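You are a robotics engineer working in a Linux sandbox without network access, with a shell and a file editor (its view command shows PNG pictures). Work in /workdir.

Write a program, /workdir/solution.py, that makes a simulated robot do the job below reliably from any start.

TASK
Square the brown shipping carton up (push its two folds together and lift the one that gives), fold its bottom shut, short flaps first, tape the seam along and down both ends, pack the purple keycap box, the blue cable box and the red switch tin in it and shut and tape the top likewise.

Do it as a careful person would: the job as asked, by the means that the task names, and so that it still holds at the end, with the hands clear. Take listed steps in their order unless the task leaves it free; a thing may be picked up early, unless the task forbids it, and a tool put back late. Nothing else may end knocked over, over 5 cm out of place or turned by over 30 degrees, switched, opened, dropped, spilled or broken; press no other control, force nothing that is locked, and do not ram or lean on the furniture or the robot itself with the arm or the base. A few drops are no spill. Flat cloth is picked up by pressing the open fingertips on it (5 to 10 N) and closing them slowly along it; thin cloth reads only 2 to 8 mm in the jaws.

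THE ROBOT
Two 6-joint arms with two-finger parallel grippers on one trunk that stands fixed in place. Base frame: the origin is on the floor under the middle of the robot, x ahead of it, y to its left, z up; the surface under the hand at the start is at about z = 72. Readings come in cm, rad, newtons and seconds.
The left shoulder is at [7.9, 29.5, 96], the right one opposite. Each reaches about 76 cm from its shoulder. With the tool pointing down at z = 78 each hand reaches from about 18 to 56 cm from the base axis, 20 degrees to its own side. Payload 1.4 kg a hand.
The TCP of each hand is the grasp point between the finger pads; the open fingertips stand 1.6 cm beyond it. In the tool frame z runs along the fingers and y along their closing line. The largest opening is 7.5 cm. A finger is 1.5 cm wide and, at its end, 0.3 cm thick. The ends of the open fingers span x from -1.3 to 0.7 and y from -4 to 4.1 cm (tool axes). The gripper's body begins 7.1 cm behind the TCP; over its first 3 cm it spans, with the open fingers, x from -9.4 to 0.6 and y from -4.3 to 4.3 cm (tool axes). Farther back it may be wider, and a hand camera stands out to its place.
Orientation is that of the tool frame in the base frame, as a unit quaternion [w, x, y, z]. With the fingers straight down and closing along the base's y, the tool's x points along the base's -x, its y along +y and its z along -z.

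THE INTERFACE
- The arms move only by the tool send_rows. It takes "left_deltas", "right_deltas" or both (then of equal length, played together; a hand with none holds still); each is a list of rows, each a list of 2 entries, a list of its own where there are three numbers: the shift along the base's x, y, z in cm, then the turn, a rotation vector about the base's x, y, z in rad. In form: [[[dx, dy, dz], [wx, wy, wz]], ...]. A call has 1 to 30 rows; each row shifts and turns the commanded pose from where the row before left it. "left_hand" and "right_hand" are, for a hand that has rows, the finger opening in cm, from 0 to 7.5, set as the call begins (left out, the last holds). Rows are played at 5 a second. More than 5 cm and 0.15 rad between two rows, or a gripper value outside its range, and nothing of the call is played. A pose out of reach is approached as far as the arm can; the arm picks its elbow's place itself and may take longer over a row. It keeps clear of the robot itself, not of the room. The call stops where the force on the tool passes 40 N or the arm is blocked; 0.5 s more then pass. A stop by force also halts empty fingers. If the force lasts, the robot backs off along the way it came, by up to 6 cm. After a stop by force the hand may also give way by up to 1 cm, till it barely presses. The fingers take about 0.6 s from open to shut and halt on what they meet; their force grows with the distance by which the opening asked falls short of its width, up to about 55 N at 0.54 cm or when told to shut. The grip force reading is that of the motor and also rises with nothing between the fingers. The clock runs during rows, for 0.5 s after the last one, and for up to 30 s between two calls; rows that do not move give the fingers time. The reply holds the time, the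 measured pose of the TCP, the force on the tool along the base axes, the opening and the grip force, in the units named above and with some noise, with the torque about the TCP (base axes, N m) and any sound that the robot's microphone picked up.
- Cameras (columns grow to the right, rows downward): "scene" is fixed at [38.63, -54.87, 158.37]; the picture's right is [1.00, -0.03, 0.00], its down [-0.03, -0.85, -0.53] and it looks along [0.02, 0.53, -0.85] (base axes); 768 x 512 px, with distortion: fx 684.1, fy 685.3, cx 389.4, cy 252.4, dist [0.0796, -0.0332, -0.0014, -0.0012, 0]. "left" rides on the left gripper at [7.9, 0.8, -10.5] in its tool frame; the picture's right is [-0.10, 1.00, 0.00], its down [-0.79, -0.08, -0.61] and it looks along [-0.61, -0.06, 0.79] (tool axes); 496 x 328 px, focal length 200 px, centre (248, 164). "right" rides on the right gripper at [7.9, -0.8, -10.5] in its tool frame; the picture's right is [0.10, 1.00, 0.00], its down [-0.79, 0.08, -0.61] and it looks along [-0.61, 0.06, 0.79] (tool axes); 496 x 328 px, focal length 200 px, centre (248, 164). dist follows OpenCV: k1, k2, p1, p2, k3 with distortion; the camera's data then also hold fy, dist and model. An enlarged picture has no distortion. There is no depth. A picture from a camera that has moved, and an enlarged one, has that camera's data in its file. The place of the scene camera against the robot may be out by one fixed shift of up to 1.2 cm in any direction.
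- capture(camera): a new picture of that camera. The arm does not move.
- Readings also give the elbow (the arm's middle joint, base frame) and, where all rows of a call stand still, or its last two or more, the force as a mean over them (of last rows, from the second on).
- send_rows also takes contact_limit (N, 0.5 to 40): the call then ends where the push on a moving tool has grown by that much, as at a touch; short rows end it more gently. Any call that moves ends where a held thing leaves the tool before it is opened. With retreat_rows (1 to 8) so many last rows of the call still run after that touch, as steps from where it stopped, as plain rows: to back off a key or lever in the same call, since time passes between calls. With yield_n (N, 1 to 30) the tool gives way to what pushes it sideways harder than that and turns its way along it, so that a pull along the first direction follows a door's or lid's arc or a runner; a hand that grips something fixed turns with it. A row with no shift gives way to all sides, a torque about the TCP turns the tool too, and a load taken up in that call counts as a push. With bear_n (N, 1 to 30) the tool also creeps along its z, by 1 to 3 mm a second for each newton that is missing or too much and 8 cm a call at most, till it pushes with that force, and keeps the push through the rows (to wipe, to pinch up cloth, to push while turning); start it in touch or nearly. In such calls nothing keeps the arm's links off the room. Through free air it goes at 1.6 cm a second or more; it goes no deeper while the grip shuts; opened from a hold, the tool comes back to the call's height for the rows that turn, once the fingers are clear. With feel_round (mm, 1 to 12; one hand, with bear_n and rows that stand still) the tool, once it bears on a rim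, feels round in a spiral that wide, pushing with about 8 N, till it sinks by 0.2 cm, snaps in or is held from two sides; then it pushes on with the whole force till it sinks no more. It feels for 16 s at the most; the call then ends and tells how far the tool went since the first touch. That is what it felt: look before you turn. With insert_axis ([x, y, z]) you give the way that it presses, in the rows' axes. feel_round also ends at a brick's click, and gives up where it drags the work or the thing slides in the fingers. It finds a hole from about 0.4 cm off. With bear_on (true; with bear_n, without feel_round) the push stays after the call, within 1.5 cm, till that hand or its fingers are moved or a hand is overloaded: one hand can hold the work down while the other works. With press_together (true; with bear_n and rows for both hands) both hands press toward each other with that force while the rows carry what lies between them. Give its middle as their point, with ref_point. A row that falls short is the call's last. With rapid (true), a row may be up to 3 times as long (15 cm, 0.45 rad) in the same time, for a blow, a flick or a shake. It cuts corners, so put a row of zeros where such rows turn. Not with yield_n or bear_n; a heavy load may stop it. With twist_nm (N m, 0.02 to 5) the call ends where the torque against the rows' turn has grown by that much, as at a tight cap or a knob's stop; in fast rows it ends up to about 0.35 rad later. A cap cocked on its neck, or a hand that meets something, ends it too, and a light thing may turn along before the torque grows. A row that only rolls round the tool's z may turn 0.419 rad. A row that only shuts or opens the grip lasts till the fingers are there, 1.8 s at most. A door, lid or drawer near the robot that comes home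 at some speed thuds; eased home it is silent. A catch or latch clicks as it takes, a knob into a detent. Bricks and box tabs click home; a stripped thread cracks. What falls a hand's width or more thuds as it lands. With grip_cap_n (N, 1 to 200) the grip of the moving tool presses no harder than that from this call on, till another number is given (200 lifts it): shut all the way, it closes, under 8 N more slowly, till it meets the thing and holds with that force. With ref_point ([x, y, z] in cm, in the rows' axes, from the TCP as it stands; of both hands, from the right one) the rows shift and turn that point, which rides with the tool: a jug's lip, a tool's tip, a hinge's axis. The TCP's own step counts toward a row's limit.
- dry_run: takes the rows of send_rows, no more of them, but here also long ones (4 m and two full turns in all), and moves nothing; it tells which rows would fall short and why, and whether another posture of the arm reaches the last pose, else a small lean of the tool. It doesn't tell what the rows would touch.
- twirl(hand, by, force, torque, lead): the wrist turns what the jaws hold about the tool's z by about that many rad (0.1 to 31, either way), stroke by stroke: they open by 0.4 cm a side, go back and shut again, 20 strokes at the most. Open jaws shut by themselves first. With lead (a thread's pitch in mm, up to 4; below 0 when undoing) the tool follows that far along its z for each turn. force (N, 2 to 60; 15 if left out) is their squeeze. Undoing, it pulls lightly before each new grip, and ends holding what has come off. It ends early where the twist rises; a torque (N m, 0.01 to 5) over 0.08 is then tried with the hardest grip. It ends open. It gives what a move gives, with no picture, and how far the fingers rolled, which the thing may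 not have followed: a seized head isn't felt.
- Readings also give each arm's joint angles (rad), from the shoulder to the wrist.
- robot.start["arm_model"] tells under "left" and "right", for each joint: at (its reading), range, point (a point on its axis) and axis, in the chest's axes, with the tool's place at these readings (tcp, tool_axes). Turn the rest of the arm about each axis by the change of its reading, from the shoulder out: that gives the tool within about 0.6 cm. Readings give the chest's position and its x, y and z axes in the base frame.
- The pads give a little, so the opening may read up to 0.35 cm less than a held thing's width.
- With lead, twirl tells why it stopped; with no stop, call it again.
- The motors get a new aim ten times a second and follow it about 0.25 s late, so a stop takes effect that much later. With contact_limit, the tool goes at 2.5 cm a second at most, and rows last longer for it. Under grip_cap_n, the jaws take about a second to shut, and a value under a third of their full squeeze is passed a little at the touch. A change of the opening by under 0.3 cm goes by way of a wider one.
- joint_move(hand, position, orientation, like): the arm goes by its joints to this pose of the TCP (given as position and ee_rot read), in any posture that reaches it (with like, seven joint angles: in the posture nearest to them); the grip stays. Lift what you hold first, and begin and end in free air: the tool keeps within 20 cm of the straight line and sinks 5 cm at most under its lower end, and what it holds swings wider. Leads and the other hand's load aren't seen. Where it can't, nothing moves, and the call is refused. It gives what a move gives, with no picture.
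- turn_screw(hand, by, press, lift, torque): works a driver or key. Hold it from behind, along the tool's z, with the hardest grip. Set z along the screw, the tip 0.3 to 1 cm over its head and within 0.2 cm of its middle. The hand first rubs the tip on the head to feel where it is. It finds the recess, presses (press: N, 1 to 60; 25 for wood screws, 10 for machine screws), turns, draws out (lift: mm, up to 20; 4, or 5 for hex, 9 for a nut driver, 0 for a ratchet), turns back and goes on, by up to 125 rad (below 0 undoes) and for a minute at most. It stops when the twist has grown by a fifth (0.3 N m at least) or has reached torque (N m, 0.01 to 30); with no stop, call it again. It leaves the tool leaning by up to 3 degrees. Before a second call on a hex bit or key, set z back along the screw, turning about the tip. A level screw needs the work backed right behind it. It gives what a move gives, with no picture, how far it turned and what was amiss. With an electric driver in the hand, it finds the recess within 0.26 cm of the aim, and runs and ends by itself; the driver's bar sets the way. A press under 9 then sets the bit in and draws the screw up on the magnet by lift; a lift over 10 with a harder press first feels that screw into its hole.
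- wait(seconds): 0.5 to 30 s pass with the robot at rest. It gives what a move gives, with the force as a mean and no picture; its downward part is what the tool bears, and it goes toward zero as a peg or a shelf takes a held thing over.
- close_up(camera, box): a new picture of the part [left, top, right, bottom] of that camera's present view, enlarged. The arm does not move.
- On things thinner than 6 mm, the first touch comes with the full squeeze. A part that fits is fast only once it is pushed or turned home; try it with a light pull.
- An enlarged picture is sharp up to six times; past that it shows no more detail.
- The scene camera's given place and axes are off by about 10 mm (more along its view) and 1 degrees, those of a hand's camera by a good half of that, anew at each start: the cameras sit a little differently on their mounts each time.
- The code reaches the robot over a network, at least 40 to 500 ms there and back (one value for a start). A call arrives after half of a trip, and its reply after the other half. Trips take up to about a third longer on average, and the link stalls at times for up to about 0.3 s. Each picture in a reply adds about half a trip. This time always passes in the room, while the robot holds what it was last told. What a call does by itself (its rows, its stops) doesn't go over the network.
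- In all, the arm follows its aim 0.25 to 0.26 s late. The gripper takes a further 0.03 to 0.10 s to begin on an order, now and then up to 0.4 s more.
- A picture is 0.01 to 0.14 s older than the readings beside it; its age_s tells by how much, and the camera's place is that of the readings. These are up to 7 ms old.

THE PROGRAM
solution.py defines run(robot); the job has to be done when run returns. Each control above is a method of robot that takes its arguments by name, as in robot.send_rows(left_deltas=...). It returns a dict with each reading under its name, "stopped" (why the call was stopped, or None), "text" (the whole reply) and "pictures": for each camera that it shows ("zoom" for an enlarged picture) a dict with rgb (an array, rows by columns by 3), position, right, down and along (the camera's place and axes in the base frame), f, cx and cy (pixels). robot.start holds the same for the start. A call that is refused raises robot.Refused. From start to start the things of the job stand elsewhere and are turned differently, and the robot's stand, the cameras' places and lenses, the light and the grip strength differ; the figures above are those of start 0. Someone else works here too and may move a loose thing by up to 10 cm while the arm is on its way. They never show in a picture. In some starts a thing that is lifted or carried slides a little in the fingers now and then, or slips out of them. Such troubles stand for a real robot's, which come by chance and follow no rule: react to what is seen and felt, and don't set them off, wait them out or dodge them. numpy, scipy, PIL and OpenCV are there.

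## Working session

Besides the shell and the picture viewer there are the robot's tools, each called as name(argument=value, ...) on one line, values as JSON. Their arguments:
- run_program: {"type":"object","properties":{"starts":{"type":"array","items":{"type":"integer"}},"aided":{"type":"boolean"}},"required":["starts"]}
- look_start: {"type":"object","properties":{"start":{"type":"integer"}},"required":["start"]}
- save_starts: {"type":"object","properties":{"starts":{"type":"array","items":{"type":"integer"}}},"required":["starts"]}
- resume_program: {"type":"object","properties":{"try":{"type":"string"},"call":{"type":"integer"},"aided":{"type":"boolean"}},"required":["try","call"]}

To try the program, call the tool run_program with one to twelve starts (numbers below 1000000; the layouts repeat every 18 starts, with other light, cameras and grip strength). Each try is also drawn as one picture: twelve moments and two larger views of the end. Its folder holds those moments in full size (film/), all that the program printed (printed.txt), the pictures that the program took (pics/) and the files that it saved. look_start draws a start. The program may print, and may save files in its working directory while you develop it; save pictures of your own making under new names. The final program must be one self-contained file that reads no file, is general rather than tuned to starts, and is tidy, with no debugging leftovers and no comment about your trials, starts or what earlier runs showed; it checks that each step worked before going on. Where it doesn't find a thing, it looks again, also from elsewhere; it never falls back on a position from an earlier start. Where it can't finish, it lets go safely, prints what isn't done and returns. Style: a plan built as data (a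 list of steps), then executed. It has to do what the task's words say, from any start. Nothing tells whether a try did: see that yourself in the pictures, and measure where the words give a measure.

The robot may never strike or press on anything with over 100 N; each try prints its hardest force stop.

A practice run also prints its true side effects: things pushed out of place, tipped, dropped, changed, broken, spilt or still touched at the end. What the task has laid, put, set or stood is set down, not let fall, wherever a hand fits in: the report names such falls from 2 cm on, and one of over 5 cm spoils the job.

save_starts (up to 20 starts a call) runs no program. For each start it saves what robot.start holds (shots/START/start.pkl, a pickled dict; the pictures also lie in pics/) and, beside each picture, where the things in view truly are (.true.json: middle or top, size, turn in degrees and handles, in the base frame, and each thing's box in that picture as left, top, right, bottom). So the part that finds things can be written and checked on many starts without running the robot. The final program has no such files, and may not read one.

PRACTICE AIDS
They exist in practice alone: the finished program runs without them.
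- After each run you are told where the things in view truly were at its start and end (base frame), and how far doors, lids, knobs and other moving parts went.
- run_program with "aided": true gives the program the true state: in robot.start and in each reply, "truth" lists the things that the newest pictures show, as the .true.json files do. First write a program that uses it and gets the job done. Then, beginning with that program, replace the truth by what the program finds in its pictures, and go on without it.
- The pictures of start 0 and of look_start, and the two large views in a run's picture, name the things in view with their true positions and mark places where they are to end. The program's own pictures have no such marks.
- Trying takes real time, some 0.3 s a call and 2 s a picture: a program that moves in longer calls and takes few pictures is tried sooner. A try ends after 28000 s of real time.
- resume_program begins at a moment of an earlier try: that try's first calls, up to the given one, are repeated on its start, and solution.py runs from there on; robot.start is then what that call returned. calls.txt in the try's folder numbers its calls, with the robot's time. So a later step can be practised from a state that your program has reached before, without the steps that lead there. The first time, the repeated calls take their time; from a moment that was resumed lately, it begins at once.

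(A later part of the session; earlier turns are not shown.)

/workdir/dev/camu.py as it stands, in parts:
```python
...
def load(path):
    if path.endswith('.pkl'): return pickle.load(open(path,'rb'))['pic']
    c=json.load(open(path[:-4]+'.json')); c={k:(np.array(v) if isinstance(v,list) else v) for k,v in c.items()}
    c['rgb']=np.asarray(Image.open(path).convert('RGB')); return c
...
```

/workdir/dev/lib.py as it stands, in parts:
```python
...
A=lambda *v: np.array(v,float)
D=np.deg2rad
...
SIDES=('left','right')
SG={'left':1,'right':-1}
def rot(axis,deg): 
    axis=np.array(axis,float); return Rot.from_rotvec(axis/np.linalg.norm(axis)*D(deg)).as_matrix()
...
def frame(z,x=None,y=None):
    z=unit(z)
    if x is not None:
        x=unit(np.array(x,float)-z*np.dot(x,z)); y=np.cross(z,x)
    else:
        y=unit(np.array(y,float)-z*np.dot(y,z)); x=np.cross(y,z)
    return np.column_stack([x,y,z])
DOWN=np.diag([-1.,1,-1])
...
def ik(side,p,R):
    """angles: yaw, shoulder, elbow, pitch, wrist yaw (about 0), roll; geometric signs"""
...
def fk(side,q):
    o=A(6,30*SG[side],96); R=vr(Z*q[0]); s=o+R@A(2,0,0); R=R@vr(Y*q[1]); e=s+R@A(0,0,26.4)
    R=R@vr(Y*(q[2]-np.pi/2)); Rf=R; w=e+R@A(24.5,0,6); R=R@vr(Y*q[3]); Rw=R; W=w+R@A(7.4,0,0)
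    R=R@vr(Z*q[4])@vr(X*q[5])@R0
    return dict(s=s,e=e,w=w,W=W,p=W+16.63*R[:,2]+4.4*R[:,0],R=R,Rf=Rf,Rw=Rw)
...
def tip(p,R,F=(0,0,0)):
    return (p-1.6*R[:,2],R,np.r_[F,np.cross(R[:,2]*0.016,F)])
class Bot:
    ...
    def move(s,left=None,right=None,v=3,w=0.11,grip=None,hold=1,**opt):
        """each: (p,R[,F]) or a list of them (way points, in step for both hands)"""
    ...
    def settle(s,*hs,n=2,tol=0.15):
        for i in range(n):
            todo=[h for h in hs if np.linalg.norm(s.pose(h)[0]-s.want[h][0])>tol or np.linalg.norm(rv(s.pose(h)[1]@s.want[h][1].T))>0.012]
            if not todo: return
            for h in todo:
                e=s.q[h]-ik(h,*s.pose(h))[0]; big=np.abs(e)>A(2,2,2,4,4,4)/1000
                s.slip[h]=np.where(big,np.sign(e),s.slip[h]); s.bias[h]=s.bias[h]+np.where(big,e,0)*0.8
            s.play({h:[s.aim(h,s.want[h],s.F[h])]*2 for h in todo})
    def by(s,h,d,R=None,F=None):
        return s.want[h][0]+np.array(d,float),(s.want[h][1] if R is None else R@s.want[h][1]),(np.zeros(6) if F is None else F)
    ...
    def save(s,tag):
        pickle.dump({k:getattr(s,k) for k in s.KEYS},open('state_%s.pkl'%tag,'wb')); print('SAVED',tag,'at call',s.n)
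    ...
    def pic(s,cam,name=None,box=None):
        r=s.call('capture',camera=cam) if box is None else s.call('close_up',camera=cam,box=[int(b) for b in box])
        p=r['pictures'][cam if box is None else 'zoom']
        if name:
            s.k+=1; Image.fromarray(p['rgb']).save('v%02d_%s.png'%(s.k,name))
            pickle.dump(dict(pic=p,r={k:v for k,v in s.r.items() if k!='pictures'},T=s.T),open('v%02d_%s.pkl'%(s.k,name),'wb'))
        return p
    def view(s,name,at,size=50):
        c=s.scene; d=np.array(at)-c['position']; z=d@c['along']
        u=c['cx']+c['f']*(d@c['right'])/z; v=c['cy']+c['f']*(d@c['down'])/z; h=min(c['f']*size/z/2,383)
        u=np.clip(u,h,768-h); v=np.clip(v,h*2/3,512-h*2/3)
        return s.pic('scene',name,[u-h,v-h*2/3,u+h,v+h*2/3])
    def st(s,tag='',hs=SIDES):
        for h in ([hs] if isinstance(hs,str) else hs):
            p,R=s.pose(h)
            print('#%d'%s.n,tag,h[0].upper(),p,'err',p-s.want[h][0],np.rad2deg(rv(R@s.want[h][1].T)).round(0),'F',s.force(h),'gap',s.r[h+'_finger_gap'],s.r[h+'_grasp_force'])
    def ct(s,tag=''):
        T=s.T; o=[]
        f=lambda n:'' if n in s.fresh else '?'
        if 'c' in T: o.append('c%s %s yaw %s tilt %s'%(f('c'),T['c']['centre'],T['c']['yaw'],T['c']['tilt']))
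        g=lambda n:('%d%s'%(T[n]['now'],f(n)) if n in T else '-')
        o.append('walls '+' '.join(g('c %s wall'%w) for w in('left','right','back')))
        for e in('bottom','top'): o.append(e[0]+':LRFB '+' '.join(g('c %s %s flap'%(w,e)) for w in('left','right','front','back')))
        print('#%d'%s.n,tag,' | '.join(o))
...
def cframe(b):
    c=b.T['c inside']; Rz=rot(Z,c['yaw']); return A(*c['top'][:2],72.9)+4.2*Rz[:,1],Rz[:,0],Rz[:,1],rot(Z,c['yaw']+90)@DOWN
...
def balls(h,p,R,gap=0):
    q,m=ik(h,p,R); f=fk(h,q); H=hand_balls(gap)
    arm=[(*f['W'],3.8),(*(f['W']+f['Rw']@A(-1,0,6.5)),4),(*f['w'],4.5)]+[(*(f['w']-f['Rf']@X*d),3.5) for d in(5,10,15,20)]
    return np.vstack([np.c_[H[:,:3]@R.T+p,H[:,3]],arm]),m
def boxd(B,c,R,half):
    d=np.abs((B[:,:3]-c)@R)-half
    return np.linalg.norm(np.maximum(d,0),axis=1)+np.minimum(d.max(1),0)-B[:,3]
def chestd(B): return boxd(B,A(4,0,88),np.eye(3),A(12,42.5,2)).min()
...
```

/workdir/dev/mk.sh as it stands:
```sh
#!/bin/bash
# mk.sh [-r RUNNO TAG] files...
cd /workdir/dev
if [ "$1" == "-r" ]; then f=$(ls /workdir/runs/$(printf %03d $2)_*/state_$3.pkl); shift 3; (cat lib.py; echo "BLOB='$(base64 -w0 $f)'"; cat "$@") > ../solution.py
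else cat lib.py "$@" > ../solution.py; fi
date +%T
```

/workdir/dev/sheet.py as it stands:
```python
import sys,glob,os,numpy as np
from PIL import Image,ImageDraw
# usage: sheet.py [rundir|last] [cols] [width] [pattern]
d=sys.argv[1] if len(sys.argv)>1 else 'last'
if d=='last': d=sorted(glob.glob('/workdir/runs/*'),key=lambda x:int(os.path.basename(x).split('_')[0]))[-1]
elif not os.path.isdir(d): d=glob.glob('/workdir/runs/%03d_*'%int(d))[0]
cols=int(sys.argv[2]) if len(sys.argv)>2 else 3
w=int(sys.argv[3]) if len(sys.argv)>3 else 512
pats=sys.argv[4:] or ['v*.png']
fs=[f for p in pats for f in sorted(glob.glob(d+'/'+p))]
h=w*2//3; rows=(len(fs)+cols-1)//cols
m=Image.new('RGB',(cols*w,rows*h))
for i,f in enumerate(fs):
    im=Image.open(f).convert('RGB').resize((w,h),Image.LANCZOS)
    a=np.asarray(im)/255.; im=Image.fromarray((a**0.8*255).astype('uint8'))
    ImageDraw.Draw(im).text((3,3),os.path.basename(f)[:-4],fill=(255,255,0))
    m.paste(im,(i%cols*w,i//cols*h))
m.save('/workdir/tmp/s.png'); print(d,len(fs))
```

View /workdir/start0/pics/000_scene.png

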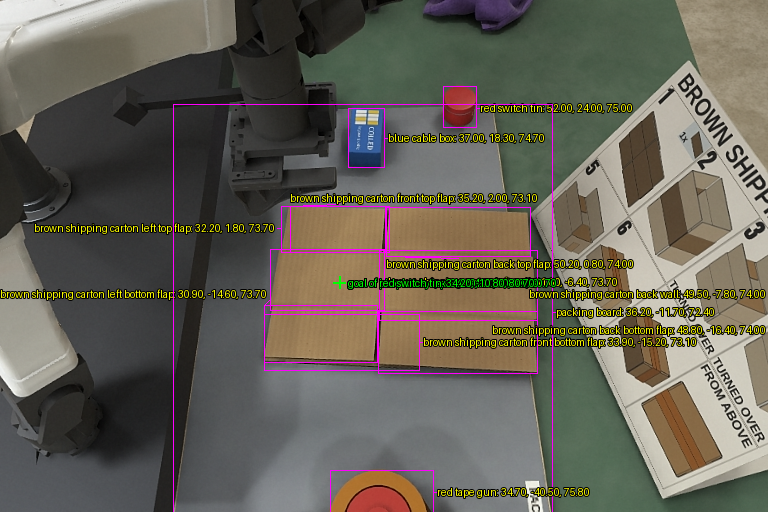

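```bash
cd /workdir && ls runs/013_start14 runs/013_start14/* && python3 -c "
import json
for t in json.load(open('shots/14/pics/000_scene.true.json'))['things'] if isinstance(json.load(open('shots/14/pics/000_scene.true.json')),dict) else json.load(open('shots/14/pics/000_scene.true.json')): print(t)
"; cd dev; python3 sheet.py 13 2 768
```

```text
runs/013_start14/calls.txt
runs/013_start14/film.png
runs/013_start14/printed.txt
runs/013_start14/solution.py
runs/013_start14/state_a.pkl
runs/013_start14/state_b.pkl
runs/013_start14/v01_150.pkl
runs/013_start14/v01_150.png
runs/013_start14/v02_rel.pkl
runs/013_start14/v02_rel.png

runs/013_start14:
calls.txt
film
film.png
pics
printed.txt
solution.py
state_a.pkl
state_b.pkl
v01_150.pkl
v01_150.png
v02_rel.pkl
v02_rel.png

runs/013_start14/film:
00_21s.png
01_26s.png
02_26s.png
03_34s.png
04_35s.png
05_42s.png
06_42s.png
07_48s.png
08_54s.png
09_59s.png
10_59s.png
11_60s.png

runs/013_start14/pics:
033_zoom.json
033_zoom.png
035_scene.json
035_scene.png
042_zoom.json
042_zoom.png
053_zoom.json
053_zoom.png
{'name': 'purple keycap box', 'centre': [35.2, 11.8, 74.4], 'size': [11.5, 5.2, 3.0], 'yaw': 154.0, 'tilt': 0, 'foot_top_z': [72.9, 75.9], 'box': [249, 123, 330, 164]}
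{'name': 'brown shipping carton inside', 'top': [31.4, -10.9, 80.7], 'size': [19.8, 13.8], 'yaw': -99.0}
{'name': 'blue cable box', 'centre': [49.5, 12.6, 74.7], 'size': [9.0, 5.0, 3.6], 'yaw': 4.0, 'tilt': 0, 'foot_top_z': [72.9, 76.5], 'box': [345, 100, 408, 147]}
{'name': 'red switch tin', 'centre': [54.0, -3.8, 75.0], 'size': [5.2, 5.2, 4.2], 'yaw': 119.0, 'tilt': 0, 'foot_top_z': [72.9, 77.1], 'box': [418, 160, 453, 204]}
{'name': 'folded purple t-shirt', 'centre': [29.5, 49.9, 75.1], 'size': [21.5, 24.4, 2.1], 'yaw': -89.0, 'tilt': 0, 'foot_top_z': [74.1, 76.1], 'box': [158, -11, 240, 57]}
{'name': 'folded purple t-shirt', 'centre': [29.2, 50.2, 73.0], 'size': [21.5, 24.4, 2.1], 'yaw': -91.0, 'tilt': 0, 'foot_top_z': [71.8, 74.2], 'box': [158, 34, 240, 66]}
{'name': 'brown shipping carton left bottom flap', 'centre': [27.9, -7.3, 73.7], 'handles': [[24.5, -9.2, 73.8]], 'moves': 'turns', 'axis': [-0.16, -0.99, 0.03], 'pivot': [31.6, -7.9, 73.7], 'now': 0.0, 'shut_open': [90.0, 0.0], 'box': [234, 202, 293, 280]}
{'name': 'brown shipping carton front bottom flap', 'centre': [27.0, -10.2, 73.1], 'handles': [[24.6, -6.4, 73.1]], 'moves': 'turns', 'axis': [0.16, 0.99, 0.0], 'pivot': [30.8, -10.8, 73.1], 'now': 0.0, 'shut_open': [90.0, 0.0], 'box': [232, 208, 289, 282]}
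{'name': 'brown shipping carton left wall', 'centre': [36.0, -8.6, 73.7], 'moves': 'turns', 'axis': [-0.99, 0.16, 0.0], 'pivot': [34.8, -16.0, 73.8], 'now': 2.0, 'shut_open': [90.0, 0.0], 'box': [290, 195, 360, 275]}
{'name': 'brown shipping carton back bottom flap', 'centre': [24.6, -25.0, 74.0], 'handles': [[21.1, -27.9, 74.0]], 'moves': 'turns', 'axis': [-0.16, -0.99, 0.0], 'pivot': [28.3, -25.6, 74.0], 'now': 0.0, 'shut_open': [90.0, 0.0], 'box': [223, 278, 293, 425]}
{'name': 'purple t-shirt', 'centre': [58.1, 45.1, 74.4], 'corners': [[61.1, 34.4, 73.3], [68.4, 51.5, 72.2], [49.8, 56.6, 73.3], [47.4, 39.1, 72.4]], 'top_z': 79.0, 'own_corners': [[51.3, 44.0, 72.1], [53.8, 44.3, 72.2], [61.4, 40.6, 72.1], [50.6, 56.0, 72.1]], 'lies_open': 0.2, 'neck': [62.7, 50.1, 72.2], 'box': [327, -10, 429, 56]}
{'name': 'brown shipping carton back wall', 'centre': [33.1, -26.4, 74.0], 'moves': 'turns', 'axis': [-0.99, 0.16, 0.0], 'pivot': [31.4, -36.8, 73.8], 'now': 178.0, 'shut_open': [90.0, 0.0], 'box': [288, 269, 380, 420]}
{'name': 'brown shipping carton left top flap', 'centre': [44.1, -10.0, 73.7], 'handles': [[47.1, -10.4, 73.7]], 'moves': 'turns', 'axis': [0.16, 0.99, -0.03], 'pivot': [40.4, -9.3, 73.7], 'now': 0.0, 'shut_open': [90.0, 0.0], 'box': [351, 193, 415, 269]}
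{'name': 'brown shipping carton front top flap', 'centre': [44.0, -13.0, 73.1], 'handles': [[47.0, -13.5, 73.1]], 'moves': 'turns', 'axis': [-0.16, -0.99, 0.0], 'pivot': [40.3, -12.4, 73.1], 'now': 0.0, 'shut_open': [90.0, 0.0], 'box': [363, 195, 418, 271]}
{'name': 'brown shipping carton right bottom flap', 'centre': [24.5, -28.0, 73.3], 'handles': [[21.9, -25.2, 73.3]], 'moves': 'turns', 'axis': [0.16, 0.99, -0.03], 'pivot': [28.2, -28.7, 73.3], 'now': -0.0, 'shut_open': [90.0, 0.0], 'box': [227, 418, 292, 426]}
{'name': 'packing board', 'centre': [37.9, -24.3, 72.4], 'size': [76.0, 44.0, 0.9], 'yaw': -92.0, 'tilt': 0, 'foot_top_z': [72.0, 72.9], 'box': [171, 119, 641, 516]}
/workdir/runs/013_start14 2
```

View /workdir/runs/013_start14/film.png

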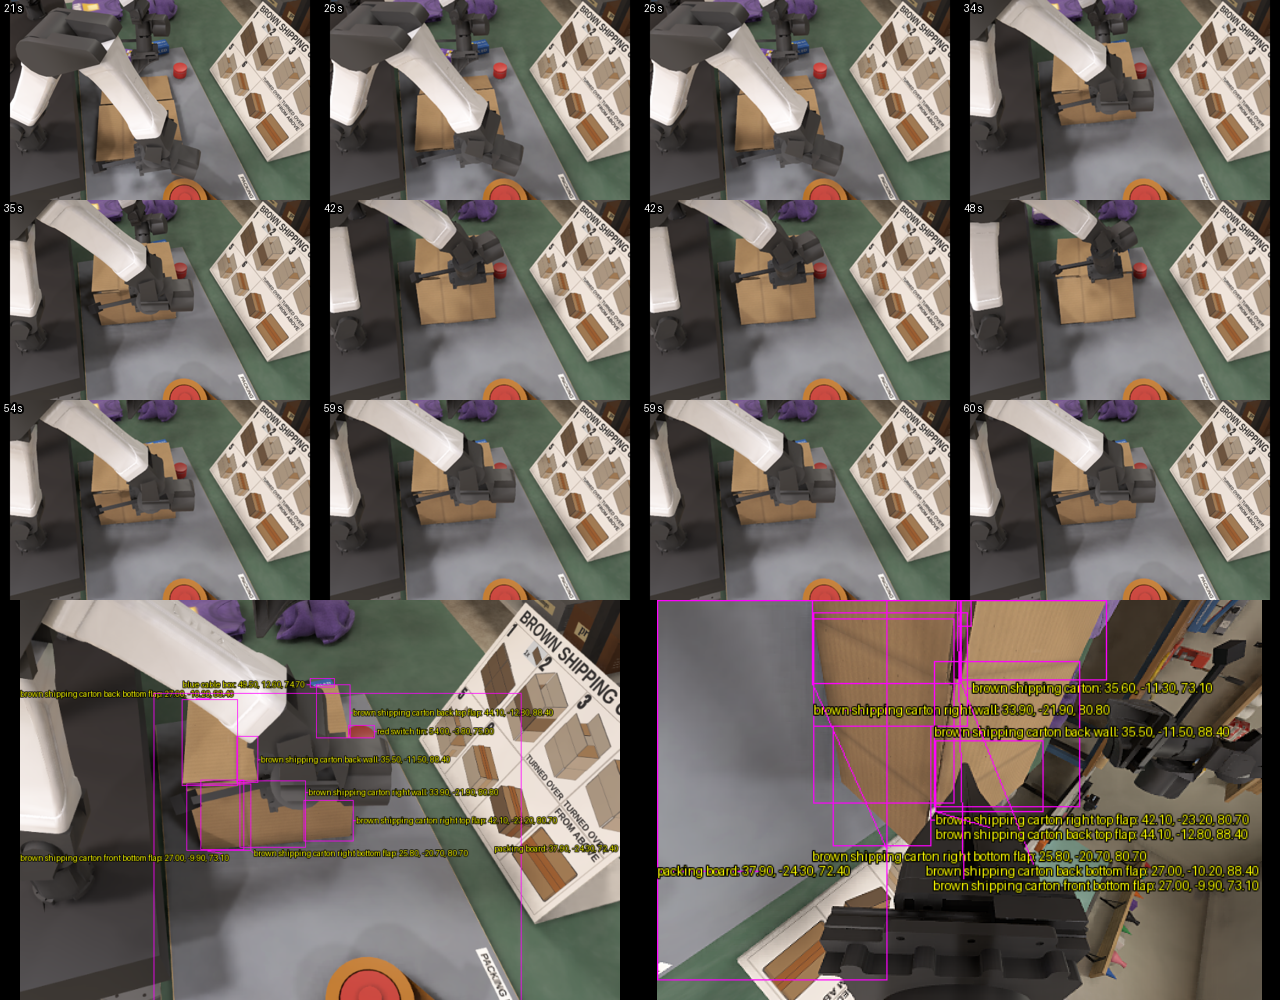

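```bash
cd /workdir && cat runs/013_start14/printed.txt | cut -c1-200; cat dev/t.py; python3 - <<'E'
import json,glob
for s in range(18):
    T={}
    for f in glob.glob(f'/workdir/shots/{s}/pics/*.true.json'):
        j=json.load(open(f)); j=j['things'] if isinstance(j,dict) else j
        for t in j: T[t['name']]=t
    g=lambda n:(f"({T[n]['centre'][0]:.0f},{T[n]['centre'][1]:.0f})@{T[n].get('yaw',0):.0f}" if n in T else '-')
    print(s,'board',g('packing board'),'c',g('brown shipping carton'),'gun',g('red tape gun'),'P',g('purple keycap box'),'B',g('blue cable box'),'R',g('red switch tin'),[ (n[:12],g(n)) for n in T if 'leaf' in n or 'tray' in n or 'instr' in n])
E
```

```text
105 now 103.7 tilt 0 M 44.9 [ 0.04 -0.41  0.12]
120 now 120.2 tilt 0 M 19.3 [-0.25 -0.87 -0.96]
135 now 134.9 tilt 0 M 54.7 [-0.4  -1.33 -0.81]
150 now 135.1 tilt 0 M 376.7 [-0.9  -3.58  2.37]
SAVED a at call 33
135 now 134.5 tilt 0 M -16.9 [-0.76 -1.6  -0.96]
120 now 119.1 tilt 0 M -28.3 [-0.45 -1.3  -1.18]
105 now 102.0 tilt 0 M -2.7 [-0.34 -1.13 -1.05]
90 now 89.1 tilt 0 M -4.5 [ 0.12 -0.85 -1.18]
#39 rel c [35.6, -11.3, 73.1] yaw -99.0 tilt 0 | walls 89 89 90 | b:LRFB 0 0 0 0 | t:LRFB 0 0 0? 0
#40 rel c [35.6, -11.3, 73.1] yaw -99.0 tilt 0 | walls 89 89 90 | b:LRFB 0 0 0 0 | t:LRFB 0 0 0? 0
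SAVED b at call 41
from lib import *
for xc in (38,44,50):
  for yc in (-20,-8,2):
    for h in SIDES:
      out=[]
      for cam in (1,-1):
        for t in (45,60,72):
          if cam==-1 and t==45: continue
          n=-Y*SG[h]; ok=[]
          for a in range(-120,95,5):
            z=-Z*np.cos(D(t))+n*np.sin(D(t)); R=rot(Y,a)@frame(z,x=cam*Z)
            good=True
            for zc in (80.7,85.3):
              p=A(xc,yc,zc)-n*10.9-1.6*R[:,2]
              B,m=balls(h,p,R,7.5)
              good&= m>0.05 and chestd(B)>1.5 and (B[:,2]-B[:,3]).min()>73.5
            if good: ok.append(a)
          out.append('c%d t%d %s'%(cam,t,(min(ok),max(ok),len(ok)) if ok else None))
      print(xc,yc,h[0],' | '.join(out))
0 board (36,-12)@-90 c (35,-7)@-4 gun (35,-40)@5 P (26,24)@-135 B (37,18)@-94 R (52,24)@99 []
1 board (37,-15)@-92 c (32,-9)@-92 gun - P (35,16)@166 B (50,6)@-175 R (49,24)@150 []
2 board (48,-16)@-93 c (45,-8)@-93 gun - P (40,22)@-46 B (66,15)@-93 R (58,8)@-68 []
3 board (48,-25)@-91 c - gun - P (37,5)@102 B (48,-2)@-39 R (62,3)@13 []
4 board (41,-19)@-90 c - gun - P (48,21)@127 B (43,8)@-68 R (55,3)@14 []
5 board (52,-25)@-89 c - gun - P (38,8)@178 B (52,4)@100 R (59,12)@-10 []
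6 board (37,-23)@-92 c (34,-14)@-80 gun (35,-52)@3 P (25,7)@166 B (33,17)@-94 R (48,11)@36 [('carton leafl', '(76,-12)@-101')]
7 board (41,-27)@-90 c (38,-20)@-90 gun - P (40,6)@39 B (58,4)@92 R (28,-4)@162 []
8 board (37,-28)@-92 c (34,-21)@-92 gun - P (26,-2)@-55 B (34,12)@-18 R (48,-4)@14 []
9 board (38,-16)@-91 c (36,-10)@-24 gun - P (28,23)@172 B (58,15)@-169 R (48,10)@110 []
10 board (47,-14)@-91 c (44,-6)@-91 gun - P (37,18)@145 B (50,26)@38 R (54,14)@-171 []
11 board (48,-20)@-92 c (47,-14)@-46 gun (46,-49)@3 P (43,15)@-11 B (55,18)@-67 R (33,6)@11 []
12 board (43,-10)@-93 c (40,-2)@-93 gun - P (42,16)@171 B (47,30)@-113 R (60,24)@-89 []
13 board (42,-21)@-88 c - gun - P (40,8)@102 B (59,3)@-100 R (29,11)@50 []
14 board (38,-24)@-92 c - gun - P (35,12)@154 B (50,13)@4 R (54,-4)@119 []
15 board (37,-5)@-89 c - gun - P (24,26)@-11 B (23,10)@-172 R (43,25)@-83 []
16 board (37,-22)@-89 c (34,-14)@-89 gun (36,-51)@6 P (27,13)@-118 B (38,13)@113 R (54,14)@8 []
17 board (37,-13)@-90 c (34,-6)@-90 gun - P (37,24)@-54 B (44,12)@-34 R (52,21)@-50 []
```

```bash
cd /workdir/dev && python3 t.py | head -6; cat > e8.py <<'E'
def hold(c,Rc,a,h,f,out=0,t=45,cam=1):
    """c: carton middle, Rc: yaw rotation (identity: long walls along y)"""
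    n=-Y*SG[h]; R=Rc@rot(Y,a)@frame(-Z*np.cos(D(t))+n*np.sin(D(t)),x=cam*Z); n=Rc@n
    return tip(c-n*(11.3+out),R,n*f)
def both(*a,**k): return {h:hold(a[0],a[1],a[2],h,*a[3:],**k) for h in SIDES}
def run(robot):
    b=Bot(robot); b.pic('scene')
    o,ex,ey,base=cframe(b)
    Rc=rot(Z,b.T['c']['yaw']+90); c=o+Z*7.8
    b.move(right=b.by('right',ex*5+Z*3))
    a0=-55
    b.move(**both(c+Z*10+ey*3,Rc,-20,0,out=5),grip=dict(left=7.5,right=7.5))
    b.move(**both(c,Rc,a0,0,out=2)); b.settle(*SIDES); b.st('pre')
    b.move(**both(c,Rc,a0,0,out=0),v=.5); b.ct()
    b.move(**both(c,Rc,a0,5,out=0),v=.5); b.st('sq'); b.ct()
    b.view('sq',c,70)
    c2=A(44,-12,87.5)
    b.move(**both(c+Z*4,Rc,a0,5),v=1); b.ct('lift')
    P=[both(c+Z*4+(c2-c-Z*4)*min(1,2*s),rot(Z,(b.T['c']['yaw']+90)*(1-s)),a0+90*s,5) for s in np.linspace(0,1,10)[1:]]
    b.move(**{h:[p[h] for p in P] for h in SIDES},w=.08); b.st('turned'); b.ct()
    b.view('turned',c2,70)
    c2[2]=85.2
    b.move(**both(c2,np.eye(3),a0+90,5),v=.5); b.ct('down')
    b.move(**both(c2,np.eye(3),a0+90,0,out=3),v=.5); b.ct('rel')
    b.move(**both(c2+Z*14,np.eye(3),0,0,out=8)); b.ct('rel')
    b.view('rel',c2,70); print(b.T['c'],b.T['c inside'])
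    b.save('a')
E
./mk.sh -r 13 b e8.py
```

```text
38 -20 l c1 t45 (-65, -55, 3) | c1 t60 None | c1 t72 (85, 85, 1) | c-1 t60 (-60, 80, 29) | c-1 t72 (-55, 90, 30)
38 -20 r c1 t45 (-80, 20, 21) | c1 t60 (-30, 10, 9) | c1 t72 None | c-1 t60 None | c-1 t72 None
38 -8 l c1 t45 (-55, 50, 15) | c1 t60 (-30, -25, 2) | c1 t72 None | c-1 t60 (-50, 55, 22) | c-1 t72 (-45, 75, 25)
38 -8 r c1 t45 (-65, 35, 21) | c1 t60 (-30, 30, 13) | c1 t72 (0, 0, 1) | c-1 t60 (-55, 30, 18) | c-1 t72 (5, 25, 5)
38 2 l c1 t45 (-60, 40, 21) | c1 t60 (-30, 30, 13) | c1 t72 (0, 0, 1) | c-1 t60 (-50, 40, 19) | c-1 t72 (-55, 45, 21)
38 2 r c1 t45 (-55, 45, 21) | c1 t60 (-30, 30, 13) | c1 t72 (0, 0, 1) | c-1 t60 (-50, 45, 20) | c-1 t72 (-50, 55, 22)
00:48:02
```

resume_program(try="runs/013_start14", call=41, aided=true)

```text
start 14: the program crashed; ended at 68 s after 6 calls; force stops 1, the hardest at 48 N; side effects: oc keycaps is still touched; picture: runs/014_start14/film.png
truly, at the start (base frame, cm): purple keycap box middle [35.2, 11.8, 74.4], turned 154.0 degrees; brown shipping carton inside top [31.4, -10.9, 80.7], turned -99.0 degrees; blue cable box middle [49.5, 12.6, 74.7], turned 4.0 degrees; red switch tin middle [54.0, -3.8, 75.0], turned 119.0 degrees; folded purple t-shirt middle [29.5, 49.9, 75.1], turned -89.0 degrees; folded purple t-shirt middle [29.2, 50.2, 73.0], turned -91.0 degrees; brown shipping carton left bottom flap middle [27.9, -7.3, 73.7], turned to 0.0 degrees (shut 90.0, open 0.0); brown shipping carton front bottom flap middle [27.0, -10.2, 73.1], turned to 0.0 degrees (shut 90.0, open 0.0); brown shipping carton left wall middle [36.0, -8.6, 73.7], turned to 2.0 degrees (shut 90.0, open 0.0); brown shipping carton back bottom flap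 middle [24.6, -25.0, 74.0], turned to 0.0 degrees (shut 90.0, open 0.0); purple t-shirt middle [58.1, 45.1, 74.4], its own corners (two of the hem, then the upper outer ends) [[51.3, 44.0, 72.1], [53.8, 44.3, 72.2], [61.4, 40.6, 72.1], [50.6, 56.0, 72.1]], the middle of its top edge [62.7, 50.1, 72.2], 20% lying open; brown shipping carton back wall middle [33.1, -26.4, 74.0], turned to 178.0 degrees (shut 90.0, open 0.0); brown shipping carton left top flap middle [44.1, -10.0, 73.7], turned to 0.0 degrees (shut 90.0, open 0.0); brown shipping carton front top flap middle [44.0, -13.0, 73.1], turned to 0.0 degrees (shut 90.0, open 0.0); brown shipping carton right bottom flap middle [24.5, -28.0, 73.3], turned to -0.0 degrees (shut 90.0, open 0.0); packing board middle [37.9, -24.3, 72.4], turned -92.0 degrees
truly, at the end (base frame, cm): brown shipping carton middle [35.6, -11.3, 73.1], turned -99.0 degrees; purple keycap box middle [35.9, 10.6, 74.4], turned 154.0 degrees; blue cable box middle [49.5, 12.6, 74.7], turned 4.0 degrees; red switch tin middle [54.0, -3.8, 75.0], turned 119.0 degrees; brown shipping carton right wall middle [33.9, -21.9, 80.8], turned to 89.1 degrees (shut 90.0, open 0.0); brown shipping carton right bottom flap middle [25.8, -20.7, 80.7], turned to -0.0 degrees (shut 90.0, open 0.0); brown shipping carton left wall middle [37.2, -0.8, 80.8], turned to 89.1 degrees (shut 90.0, open 0.0); brown shipping carton left bottom flap middle [29.0, 0.4, 80.8], turned to 0.0 degrees (shut 90.0, open 0.0); packing board middle [37.9, -24.3, 72.4], turned -92.0 degrees; brown shipping carton left top flap middle [45.3, -2.1, 80.8], turned to 0.0 degrees (shut 90.0, open 0.0); brown shipping carton right top flap middle [42.1, -23.2, 80.7], turned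 to -0.0 degrees (shut 90.0, open 0.0); brown shipping carton back wall middle [35.5, -11.5, 88.4], turned to 90.9 degrees (shut 90.0, open 0.0); brown shipping carton back bottom flap middle [27.0, -10.2, 88.4], turned to 0.0 degrees (shut 90.0, open 0.0); brown shipping carton front bottom flap middle [27.0, -9.9, 73.1], turned to 0.1 degrees (shut 90.0, open 0.0); brown shipping carton back top flap middle [44.1, -12.8, 88.4], turned to 0.0 degrees (shut 90.0, open 0.0); brown shipping carton front top flap middle [44.1, -12.6, 73.1], turned to 0.1 degrees (shut 90.0, open 0.0)
truly, parts that move: brown shipping carton left bottom flap turns from 90 (shut) to 0 (open) degrees: 0 at the start, 0 to 0 on the way, 0 at the end; brown shipping carton front bottom flap turns from 90 (shut) to 0 (open) degrees: 0 at the start, 0 to 0.1 on the way, 0.1 at the end; brown shipping carton left wall turns from 90 (shut) to 0 (open) degrees: 2 at the start, 2 to 135.1 on the way, 89.1 at the end; brown shipping carton back bottom flap turns from 90 (shut) to 0 (open) degrees: 0 at the start, 0 to 0 on the way, 0 at the end; brown shipping carton back wall turns from 90 (shut) to 0 (open) degrees: 178 at the start, 45 to 178 on the way, 90.9 at the end; brown shipping carton left top flap turns from 90 (shut) to 0 (open) degrees: 0 at the start, 0 to 0 on the way, 0 at the end; brown shipping carton front top flap turns from 90 (shut) to 0 (open) degrees: 0 at the start, 0 to 0.1 on the way, 0.1 at the end; brown shipping carton right bottom flap turns from 90 (shut) to 0 (open) degrees: -0 at the start, -0 to -0 on the way, -0 at the end
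  [46] stops so far: 1, the hardest at 48 N | stopped in row 7 (left hand): the force on the tool passed its limit at 48 N (the readings are from after the stop); the commanded pose is now the measured one
#46 STOP L [35.62  4.04 82.51] err [-1.27  0.9   1.16] [-1.  4. -1.] F [ 0.7 -0.3 -2.8] gap 7.49 0.1
#46 STOP R [ 31.16 -24.97  80.97] err [-1.22  0.4  -0.38] [ 3.  8. -0.] F [ 0.9  0.3 -1.2] gap 7.49 0.0
#46  c [35.6, -11.3, 73.1] yaw -99.0 tilt 0 | walls 89 89 90 | b:LRFB 0 0 0 0 | t:LRFB 0 0 0 0
Traceback (most recent call last):
  File "solution.py", line 224, in run
    b.move(**both(c,Rc,a0,0,out=2)); b.settle(*SIDES); b.st('pre')
    ~~~~~~^^^^^^^^^^^^^^^^^^^^^^^^^
  File "solution.py", line 127, in move
    return s.play(paths,grip,**opt)
           ~~~~~~^^^^^^^^^^^^^^^^^^
  File "solution.py", line 105, in play
    s.st('STOP'); s.ct(); s.pic('scene','stop'); raise RuntimeError('stop')
                                                 ^^^^^^^^^^^^^^^^^^^^^^^^^^
RuntimeError: stop
```

```bash
cd /workdir/dev && cat > t.py <<'E'
from lib import *
for xc in (36,42,48):
  for yc in (-26,-15,-5):
    for h in SIDES:
      out=[]
      for t,ph in ((35,0),(50,0),(50,-30),(50,30),(60,-60),(35,30),(35,60)):
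          n=-Y*SG[h]; ok=[]
          for a in range(-100,95,5):
            R=rot(Y,a)@rot(X,-t*SG[h])@rot(Z,ph*SG[h])@DOWN
            assert R[:,2]@n>0
            zc=np.interp(a,[-50,-20],[80.7,88])
            p=A(xc,yc,zc)-n*10.9-1.6*R[:,2]
            B,m=balls(h,p,R,0)
            if m>0.03 and chestd(B)>1.5 and (B[:,2]-B[:,3]).min()>79: ok.append(a)
          out.append('%d/%d %s'%(t,ph,'%d..%d'%(min(ok),max(ok)) if ok else None))
      print(xc,yc,h[0],' | '.join(out))
E
python3 t.py
```

```text
36 -26 l 35/0 -50..25 | 50/0 -45..65 | 50/-30 -40..50 | 50/30 -55..75 | 60/-60 -35..85 | 35/30 -55..35 | 35/60 -60..45
36 -26 r 35/0 -50..10 | 50/0 -45..-5 | 50/-30 -40..-5 | 50/30 -55..-5 | 60/-60 None | 35/30 -55..10 | 35/60 -70..10
36 -15 l 35/0 -50..40 | 50/0 -45..60 | 50/-30 -40..55 | 50/30 -55..60 | 60/-60 -35..75 | 35/30 -55..40 | 35/60 -55..45
36 -15 r 35/0 -50..20 | 50/0 -45..20 | 50/-30 -40..20 | 50/30 -55..20 | 60/-60 -35..15 | 35/30 -55..25 | 35/60 -60..25
36 -5 l 35/0 -50..35 | 50/0 -45..50 | 50/-30 -40..45 | 50/30 -55..50 | 60/-60 -35..55 | 35/30 -55..40 | 35/60 -55..40
36 -5 r 35/0 -50..30 | 50/0 -45..35 | 50/-30 -40..35 | 50/30 -55..40 | 60/-60 -35..35 | 35/30 -55..35 | 35/60 -55..35
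42 -26 l 35/0 -50..0 | 50/0 -45..25 | 50/-30 -40..20 | 50/30 -55..35 | 60/-60 -35..85 | 35/30 -55..10 | 35/60 -70..20
42 -26 r 35/0 -50..0 | 50/0 -45..-10 | 50/-30 -40..-10 | 50/30 -55..-10 | 60/-60 None | 35/30 -55..0 | 35/60 -70..5
42 -15 l 35/0 -50..20 | 50/0 -45..40 | 50/-30 -40..35 | 50/30 -55..45 | 60/-60 -35..55 | 35/30 -55..25 | 35/60 -70..30
42 -15 r 35/0 -50..15 | 50/0 -45..10 | 50/-30 -40..10 | 50/30 -55..10 | 60/-60 -35..5 | 35/30 -55..15 | 35/60 -70..15
42 -5 l 35/0 -50..25 | 50/0 -45..35 | 50/-30 -40..35 | 50/30 -55..40 | 60/-60 -35..40 | 35/30 -55..25 | 35/60 -65..30
42 -5 r 35/0 -50..20 | 50/0 -45..25 | 50/-30 -40..25 | 50/30 -55..25 | 60/-60 -35..25 | 35/30 -55..20 | 35/60 -65..25
48 -26 l 35/0 -50..-15 | 50/0 -45..0 | 50/-30 -40..0 | 50/30 -55..5 | 60/-60 -35..15 | 35/30 -55..-10 | 35/60 -70..0
48 -26 r 35/0 -50..-10 | 50/0 -45..-20 | 50/-30 -40..-15 | 50/30 -55..-20 | 60/-60 None | 35/30 -55..-10 | 35/60 -70..-5
48 -15 l 35/0 -50..0 | 50/0 -45..15 | 50/-30 -40..15 | 50/30 -55..20 | 60/-60 -35..30 | 35/30 -55..5 | 35/60 -70..15
48 -15 r 35/0 -50..5 | 50/0 -45..0 | 50/-30 -40..0 | 50/30 -55..0 | 60/-60 -35..-5 | 35/30 -55..5 | 35/60 -70..5
48 -5 l 35/0 -50..10 | 50/0 -45..20 | 50/-30 -40..20 | 50/30 -55..25 | 60/-60 -35..25 | 35/30 -55..15 | 35/60 -70..20
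48 -5 r 35/0 -50..10 | 50/0 -45..10 | 50/-30 -40..10 | 50/30 -55..15 | 60/-60 -35..15 | 35/30 -55..10 | 35/60 -70..15
```

```bash
cd /workdir/dev && cat > e8.py <<'E'
def hold(c,Rc,a,h,f,out=0,t=35,ph=60):
    """c: carton middle, Rc: yaw rotation (identity: long walls along y)"""
    n=-Y*SG[h]; R=Rc@rot(Y,a)@rot(X,-t*SG[h])@rot(Z,ph*SG[h])@DOWN; n=Rc@n
    return tip(c-n*(11.3+out),R,n*f)
def both(*a,**k): return {h:hold(a[0],a[1],a[2],h,*a[3:],**k) for h in SIDES}
def run(robot):
    b=Bot(robot); b.pic('scene')
    o,ex,ey,base=cframe(b)
    Rc=rot(Z,b.T['c']['yaw']+90); c=o+Z*7.8
    b.move(right=b.by('right',ex*5+Z*3))
    a0=-55
    b.move(**both(c+Z*10+ey*3,Rc,-20,0,out=5))
    b.move(**both(c,Rc,a0,0,out=2)); b.settle(*SIDES); b.st('pre')
    b.move(**both(c,Rc,a0,0,out=0),v=.5); b.ct()
    b.move(**both(c,Rc,a0,5,out=0),v=.5); b.st('sq'); b.ct()
    b.view('sq',c,70)
    c2=A(38,-12,87.5)
    b.move(**both(c+Z*4,Rc,a0,5),v=1); b.ct('lift')
    y0=b.T['c']['yaw']+90
    for ss in np.linspace(0,1,10)[1:].reshape(3,3):
        P=[both(c+Z*4+(c2-c-Z*4)*min(1,2*s),rot(Z,y0*(1-s)),a0+80*s,5) for s in ss]
        b.move(**{h:[p[h] for p in P] for h in SIDES},w=.08); b.ct()
    b.st('turned')
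    b.view('turned',c2,70)
    c2=A(41,-12,85.0)
    b.move(**both(c2,np.eye(3),a0+80,5),v=.5); b.ct('down')
    b.move(**both(c2,np.eye(3),a0+80,0,out=3),v=.5); b.ct('rel')
    b.move(**both(c2+Z*14,np.eye(3),-10,0,out=8)); b.ct('rel')
    b.view('rel',c2,70); print(b.T['c'],b.T['c inside'])
    b.save('a')
E
./mk.sh -r 13 b e8.py
```

```text
00:50:54
```

resume_program(try="runs/013_start14", call=41, aided=true)

```text
start 14: the program crashed; ended at 67 s after 6 calls; force stops 0; side effects: none; picture: runs/015_start14/film.png
truly, at the start (base frame, cm): purple keycap box middle [35.2, 11.8, 74.4], turned 154.0 degrees; brown shipping carton inside top [31.4, -10.9, 80.7], turned -99.0 degrees; blue cable box middle [49.5, 12.6, 74.7], turned 4.0 degrees; red switch tin middle [54.0, -3.8, 75.0], turned 119.0 degrees; folded purple t-shirt middle [29.5, 49.9, 75.1], turned -89.0 degrees; folded purple t-shirt middle [29.2, 50.2, 73.0], turned -91.0 degrees; brown shipping carton left bottom flap middle [27.9, -7.3, 73.7], turned to 0.0 degrees (shut 90.0, open 0.0); brown shipping carton front bottom flap middle [27.0, -10.2, 73.1], turned to 0.0 degrees (shut 90.0, open 0.0); brown shipping carton left wall middle [36.0, -8.6, 73.7], turned to 2.0 degrees (shut 90.0, open 0.0); brown shipping carton back bottom flap middle [24.6, -25.0, 74.0], turned to 0.0 degrees (shut 90.0, open 0.0); purple t-shirt middle [58.1, 45.1, 74.4], its own corners (two of the hem, then the upper outer ends) [[51.3, 44.0, 72.1], [53.8, 44.3, 72.2], [61.4, 40.6, 72.1], [50.6, 56.0, 72.1]], the middle of its top edge [62.7, 50.1, 72.2], 20% lying open; brown shipping carton back wall middle [33.1, -26.4, 74.0], turned to 178.0 degrees (shut 90.0, open 0.0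); brown shipping carton left top flap middle [44.1, -10.0, 73.7], turned to 0.0 degrees (shut 90.0, open 0.0); brown shipping carton front top flap middle [44.0, -13.0, 73.1], turned to 0.0 degrees (shut 90.0, open 0.0); brown shipping carton right bottom flap middle [24.5, -28.0, 73.3], turned to -0.0 degrees (shut 90.0, open 0.0); packing board middle [37.9, -24.3, 72.4], turned -92.0 degrees
truly, at the end (base frame, cm): brown shipping carton middle [35.6, -11.3, 73.1], turned -99.0 degrees; purple keycap box middle [35.2, 11.8, 74.4], turned 154.0 degrees; blue cable box middle [49.5, 12.6, 74.7], turned 4.0 degrees; red switch tin middle [54.0, -3.8, 75.0], turned 119.0 degrees; brown shipping carton right wall middle [33.9, -21.9, 80.8], turned to 89.1 degrees (shut 90.0, open 0.0); brown shipping carton left wall middle [37.2, -0.8, 80.8], turned to 89.1 degrees (shut 90.0, open 0.0); brown shipping carton left bottom flap middle [29.0, 0.4, 80.8], turned to 0.0 degrees (shut 90.0, open 0.0); brown shipping carton right bottom flap middle [25.8, -20.7, 80.7], turned to -0.0 degrees (shut 90.0, open 0.0); brown shipping carton right top flap middle [42.1, -23.2, 80.7], turned to -0.0 degrees (shut 90.0, open 0.0); brown shipping carton left top flap middle [45.3, -2.1, 80.8], turned to 0.0 degrees (shut 90.0, open 0.0); packing board middle [37.9, -24.3, 72.4], turned -92.0 degrees; brown shipping carton back wall middle [35.5, -11.5, 88.4], turned to 90.9 degrees (shut 90.0, open 0.0); brown shipping carton back bottom flap middle [27.0, -10.2, 88.4], turned to 0.0 degrees (shut 90.0, open 0.0); brown shipping carton front bottom flap middle [27.0, -9.9, 73.1], turned to 0.1 degrees (shut 90.0, open 0.0); brown shipping carton back top flap middle [44.1, -12.8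, 88.4], turned to 0.0 degrees (shut 90.0, open 0.0); brown shipping carton front top flap middle [44.1, -12.6, 73.1], turned to 0.1 degrees (shut 90.0, open 0.0)
truly, parts that move: brown shipping carton left bottom flap turns from 90 (shut) to 0 (open) degrees: 0 at the start, 0 to 0 on the way, 0 at the end; brown shipping carton front bottom flap turns from 90 (shut) to 0 (open) degrees: 0 at the start, 0 to 0.1 on the way, 0.1 at the end; brown shipping carton left wall turns from 90 (shut) to 0 (open) degrees: 2 at the start, 2 to 89.1 on the way, 89.1 at the end; brown shipping carton back bottom flap turns from 90 (shut) to 0 (open) degrees: 0 at the start, 0 to 0 on the way, 0 at the end; brown shipping carton back wall turns from 90 (shut) to 0 (open) degrees: 178 at the start, 90.9 to 178 on the way, 90.9 at the end; brown shipping carton left top flap turns from 90 (shut) to 0 (open) degrees: 0 at the start, 0 to 0 on the way, 0 at the end; brown shipping carton front top flap turns from 90 (shut) to 0 (open) degrees: 0 at the start, 0 to 0.1 on the way, 0.1 at the end; brown shipping carton right bottom flap turns from 90 (shut) to 0 (open) degrees: -0 at the start, -0 to -0 on the way, -0 at the end
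  [46] right hand out of reach, approached as far as the arm can: row 6 (row 6: the arm would meet the robot's body; short by 1.0 cm and 0.052 rad)
#46 STOP L [34.44  3.71 79.28] err [-2.27  0.76 -2.17] [ 3.  7. -1.] F [0.9 0.7 0.2] gap 0.0 43.5
#46 STOP R [ 31.15 -25.07  81.43] err [-1.11  0.06 -0.02] [ 2.  8. -0.] F [ 0.8 -1.8  1.8] gap 0.0 34.3
#46  c [35.6, -11.3, 73.1] yaw -99.0 tilt 0 | walls 89 89 90 | b:LRFB 0 0 0 0 | t:LRFB 0 0 0 0
Traceback (most recent call last):
  File "solution.py", line 224, in run
    b.move(**both(c,Rc,a0,0,out=2)); b.settle(*SIDES); b.st('pre')
    ~~~~~~^^^^^^^^^^^^^^^^^^^^^^^^^
  File "solution.py", line 127, in move
    return s.play(paths,grip,**opt)
           ~~~~~~^^^^^^^^^^^^^^^^^^
  File "solution.py", line 105, in play
    s.st('STOP'); s.ct(); s.pic('scene','stop'); raise RuntimeError('stop')
                                                 ^^^^^^^^^^^^^^^^^^^^^^^^^^
RuntimeError: stop
```

```bash
cd /workdir/dev && cat > t.py <<'E'
from lib import *
exec(open('e8.py').read())
Rc=rot(Z,-9); c=A(35.6,-11.3,80.7)
p,R,_=hold(c,Rc,-55,'right',0,out=2)
B,m=balls('right',p,R); d=boxd(B,A(4,0,88),np.eye(3),A(12,42.5,2)); print(p,m,d.min(),B[d.argmin()],d.argmin(),len(d)); print(ik('right',p,R),fk('right',ik('right',p,R)[0]))
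E
python3 t.py; sed -n 44,48p ../runs/015_start14/calls.txt | cut -c1-600
```

```text
[ 32.32 -25.17  81.45] 0.0626026869834484 -0.0501159229966035 [ 17.95 -23.65  86.12   2.  ] 69 77
(array([-0.37,  0.44,  2.99, -1.13,  0.78,  0.87]), np.float64(0.0626026869834484)) {'s': array([  7.86, -30.73,  96.  ]), 'e': array([ 18.28, -34.82, 119.91]), 'w': array([ 17.17, -34.38,  94.71]), 'W': array([ 22.33, -36.41,  89.81]), 'p': array([ 32.32, -25.17,  81.45]), 'R': array([[-0.57,  0.32,  0.75],
       [ 0.81,  0.36,  0.46],
       [-0.12,  0.87, -0.47]]), 'Rf': array([[-0.26,  0.37,  0.89],
       [ 0.1 ,  0.93, -0.35],
       [-0.96,  0.  , -0.28]]), 'Rw': array([[ 0.7 ,  0.37,  0.62],
       [-0.27,  0.93, -0.24],
       [-0.66,  0.  ,  0.75]])}
44 62.1 s send_rows
45 64.7 s send_rows
46 66.5 s send_rows
47 66.6 s capture
```

View /workdir/runs/015_start14/v01_stop.png

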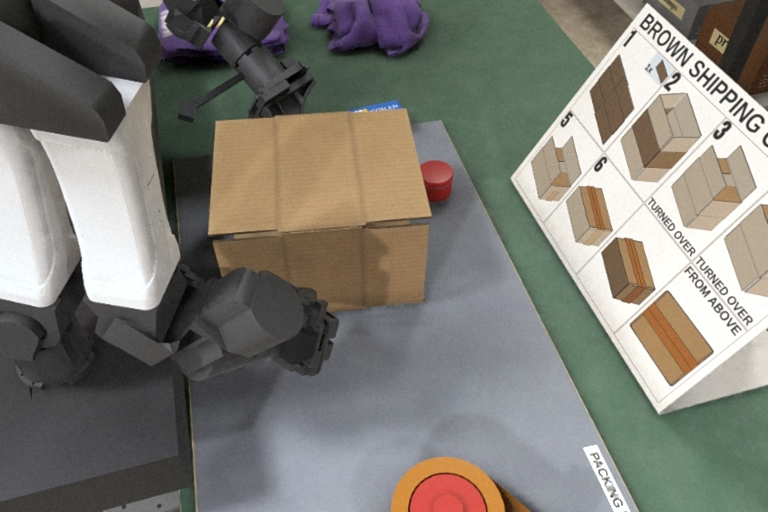

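```bash
cd /workdir/dev && sed -i 's/a0=-55/a0=-45/; s/a0+80/a0+72/g; s/ph=60/ph=60/' e8.py && sed -i 's/c=o+Z\*7.8/c=o+Z*7.8+ey*1/' e8.py && python3 - <<'E'
from lib import *
exec(open('e8.py').read())
Rc=rot(Z,-9); c=A(36.6,-11.3,80.7)
for ph in (60,70,80):
 for a in (-55,-45,-35,-20):
  for h in SIDES:
   p,R,_=hold(c,Rc,a,h,0,out=2,ph=ph)
   B,m=balls(h,p,R); print(ph,a,h,round(m,2),round(chestd(B),1),end=' | ')
  print()
E
```

```text
60 -55 left 0.49 5.6 | 60 -55 right 0.1 0.6 | 
60 -45 left 0.59 6.8 | 60 -45 right 0.2 2.1 | 
60 -35 left 0.71 8.4 | 60 -35 right 0.33 3.8 | 
60 -20 left 0.73 12.1 | 60 -20 right 0.55 7.7 | 
70 -55 left 0.45 5.7 | 70 -55 right 0.1 -0.1 | 
70 -45 left 0.57 7.4 | 70 -45 right 0.19 2.9 | 
70 -35 left 0.58 9.4 | 70 -35 right 0.32 5.1 | 
70 -20 left 0.56 13.4 | 70 -20 right 0.53 9.2 | 
80 -55 left 0.41 5.3 | 80 -55 right 0.09 -0.8 | 
80 -45 left 0.44 7.9 | 80 -45 right 0.18 2.6 | 
80 -35 left 0.41 10.7 | 80 -35 right 0.29 5.8 | 
80 -20 left 0.39 14.8 | 80 -20 right 0.5 9.3 | 
```

```bash
cd /workdir/dev && ./mk.sh -r 13 b e8.py
```

```text
00:51:55
```

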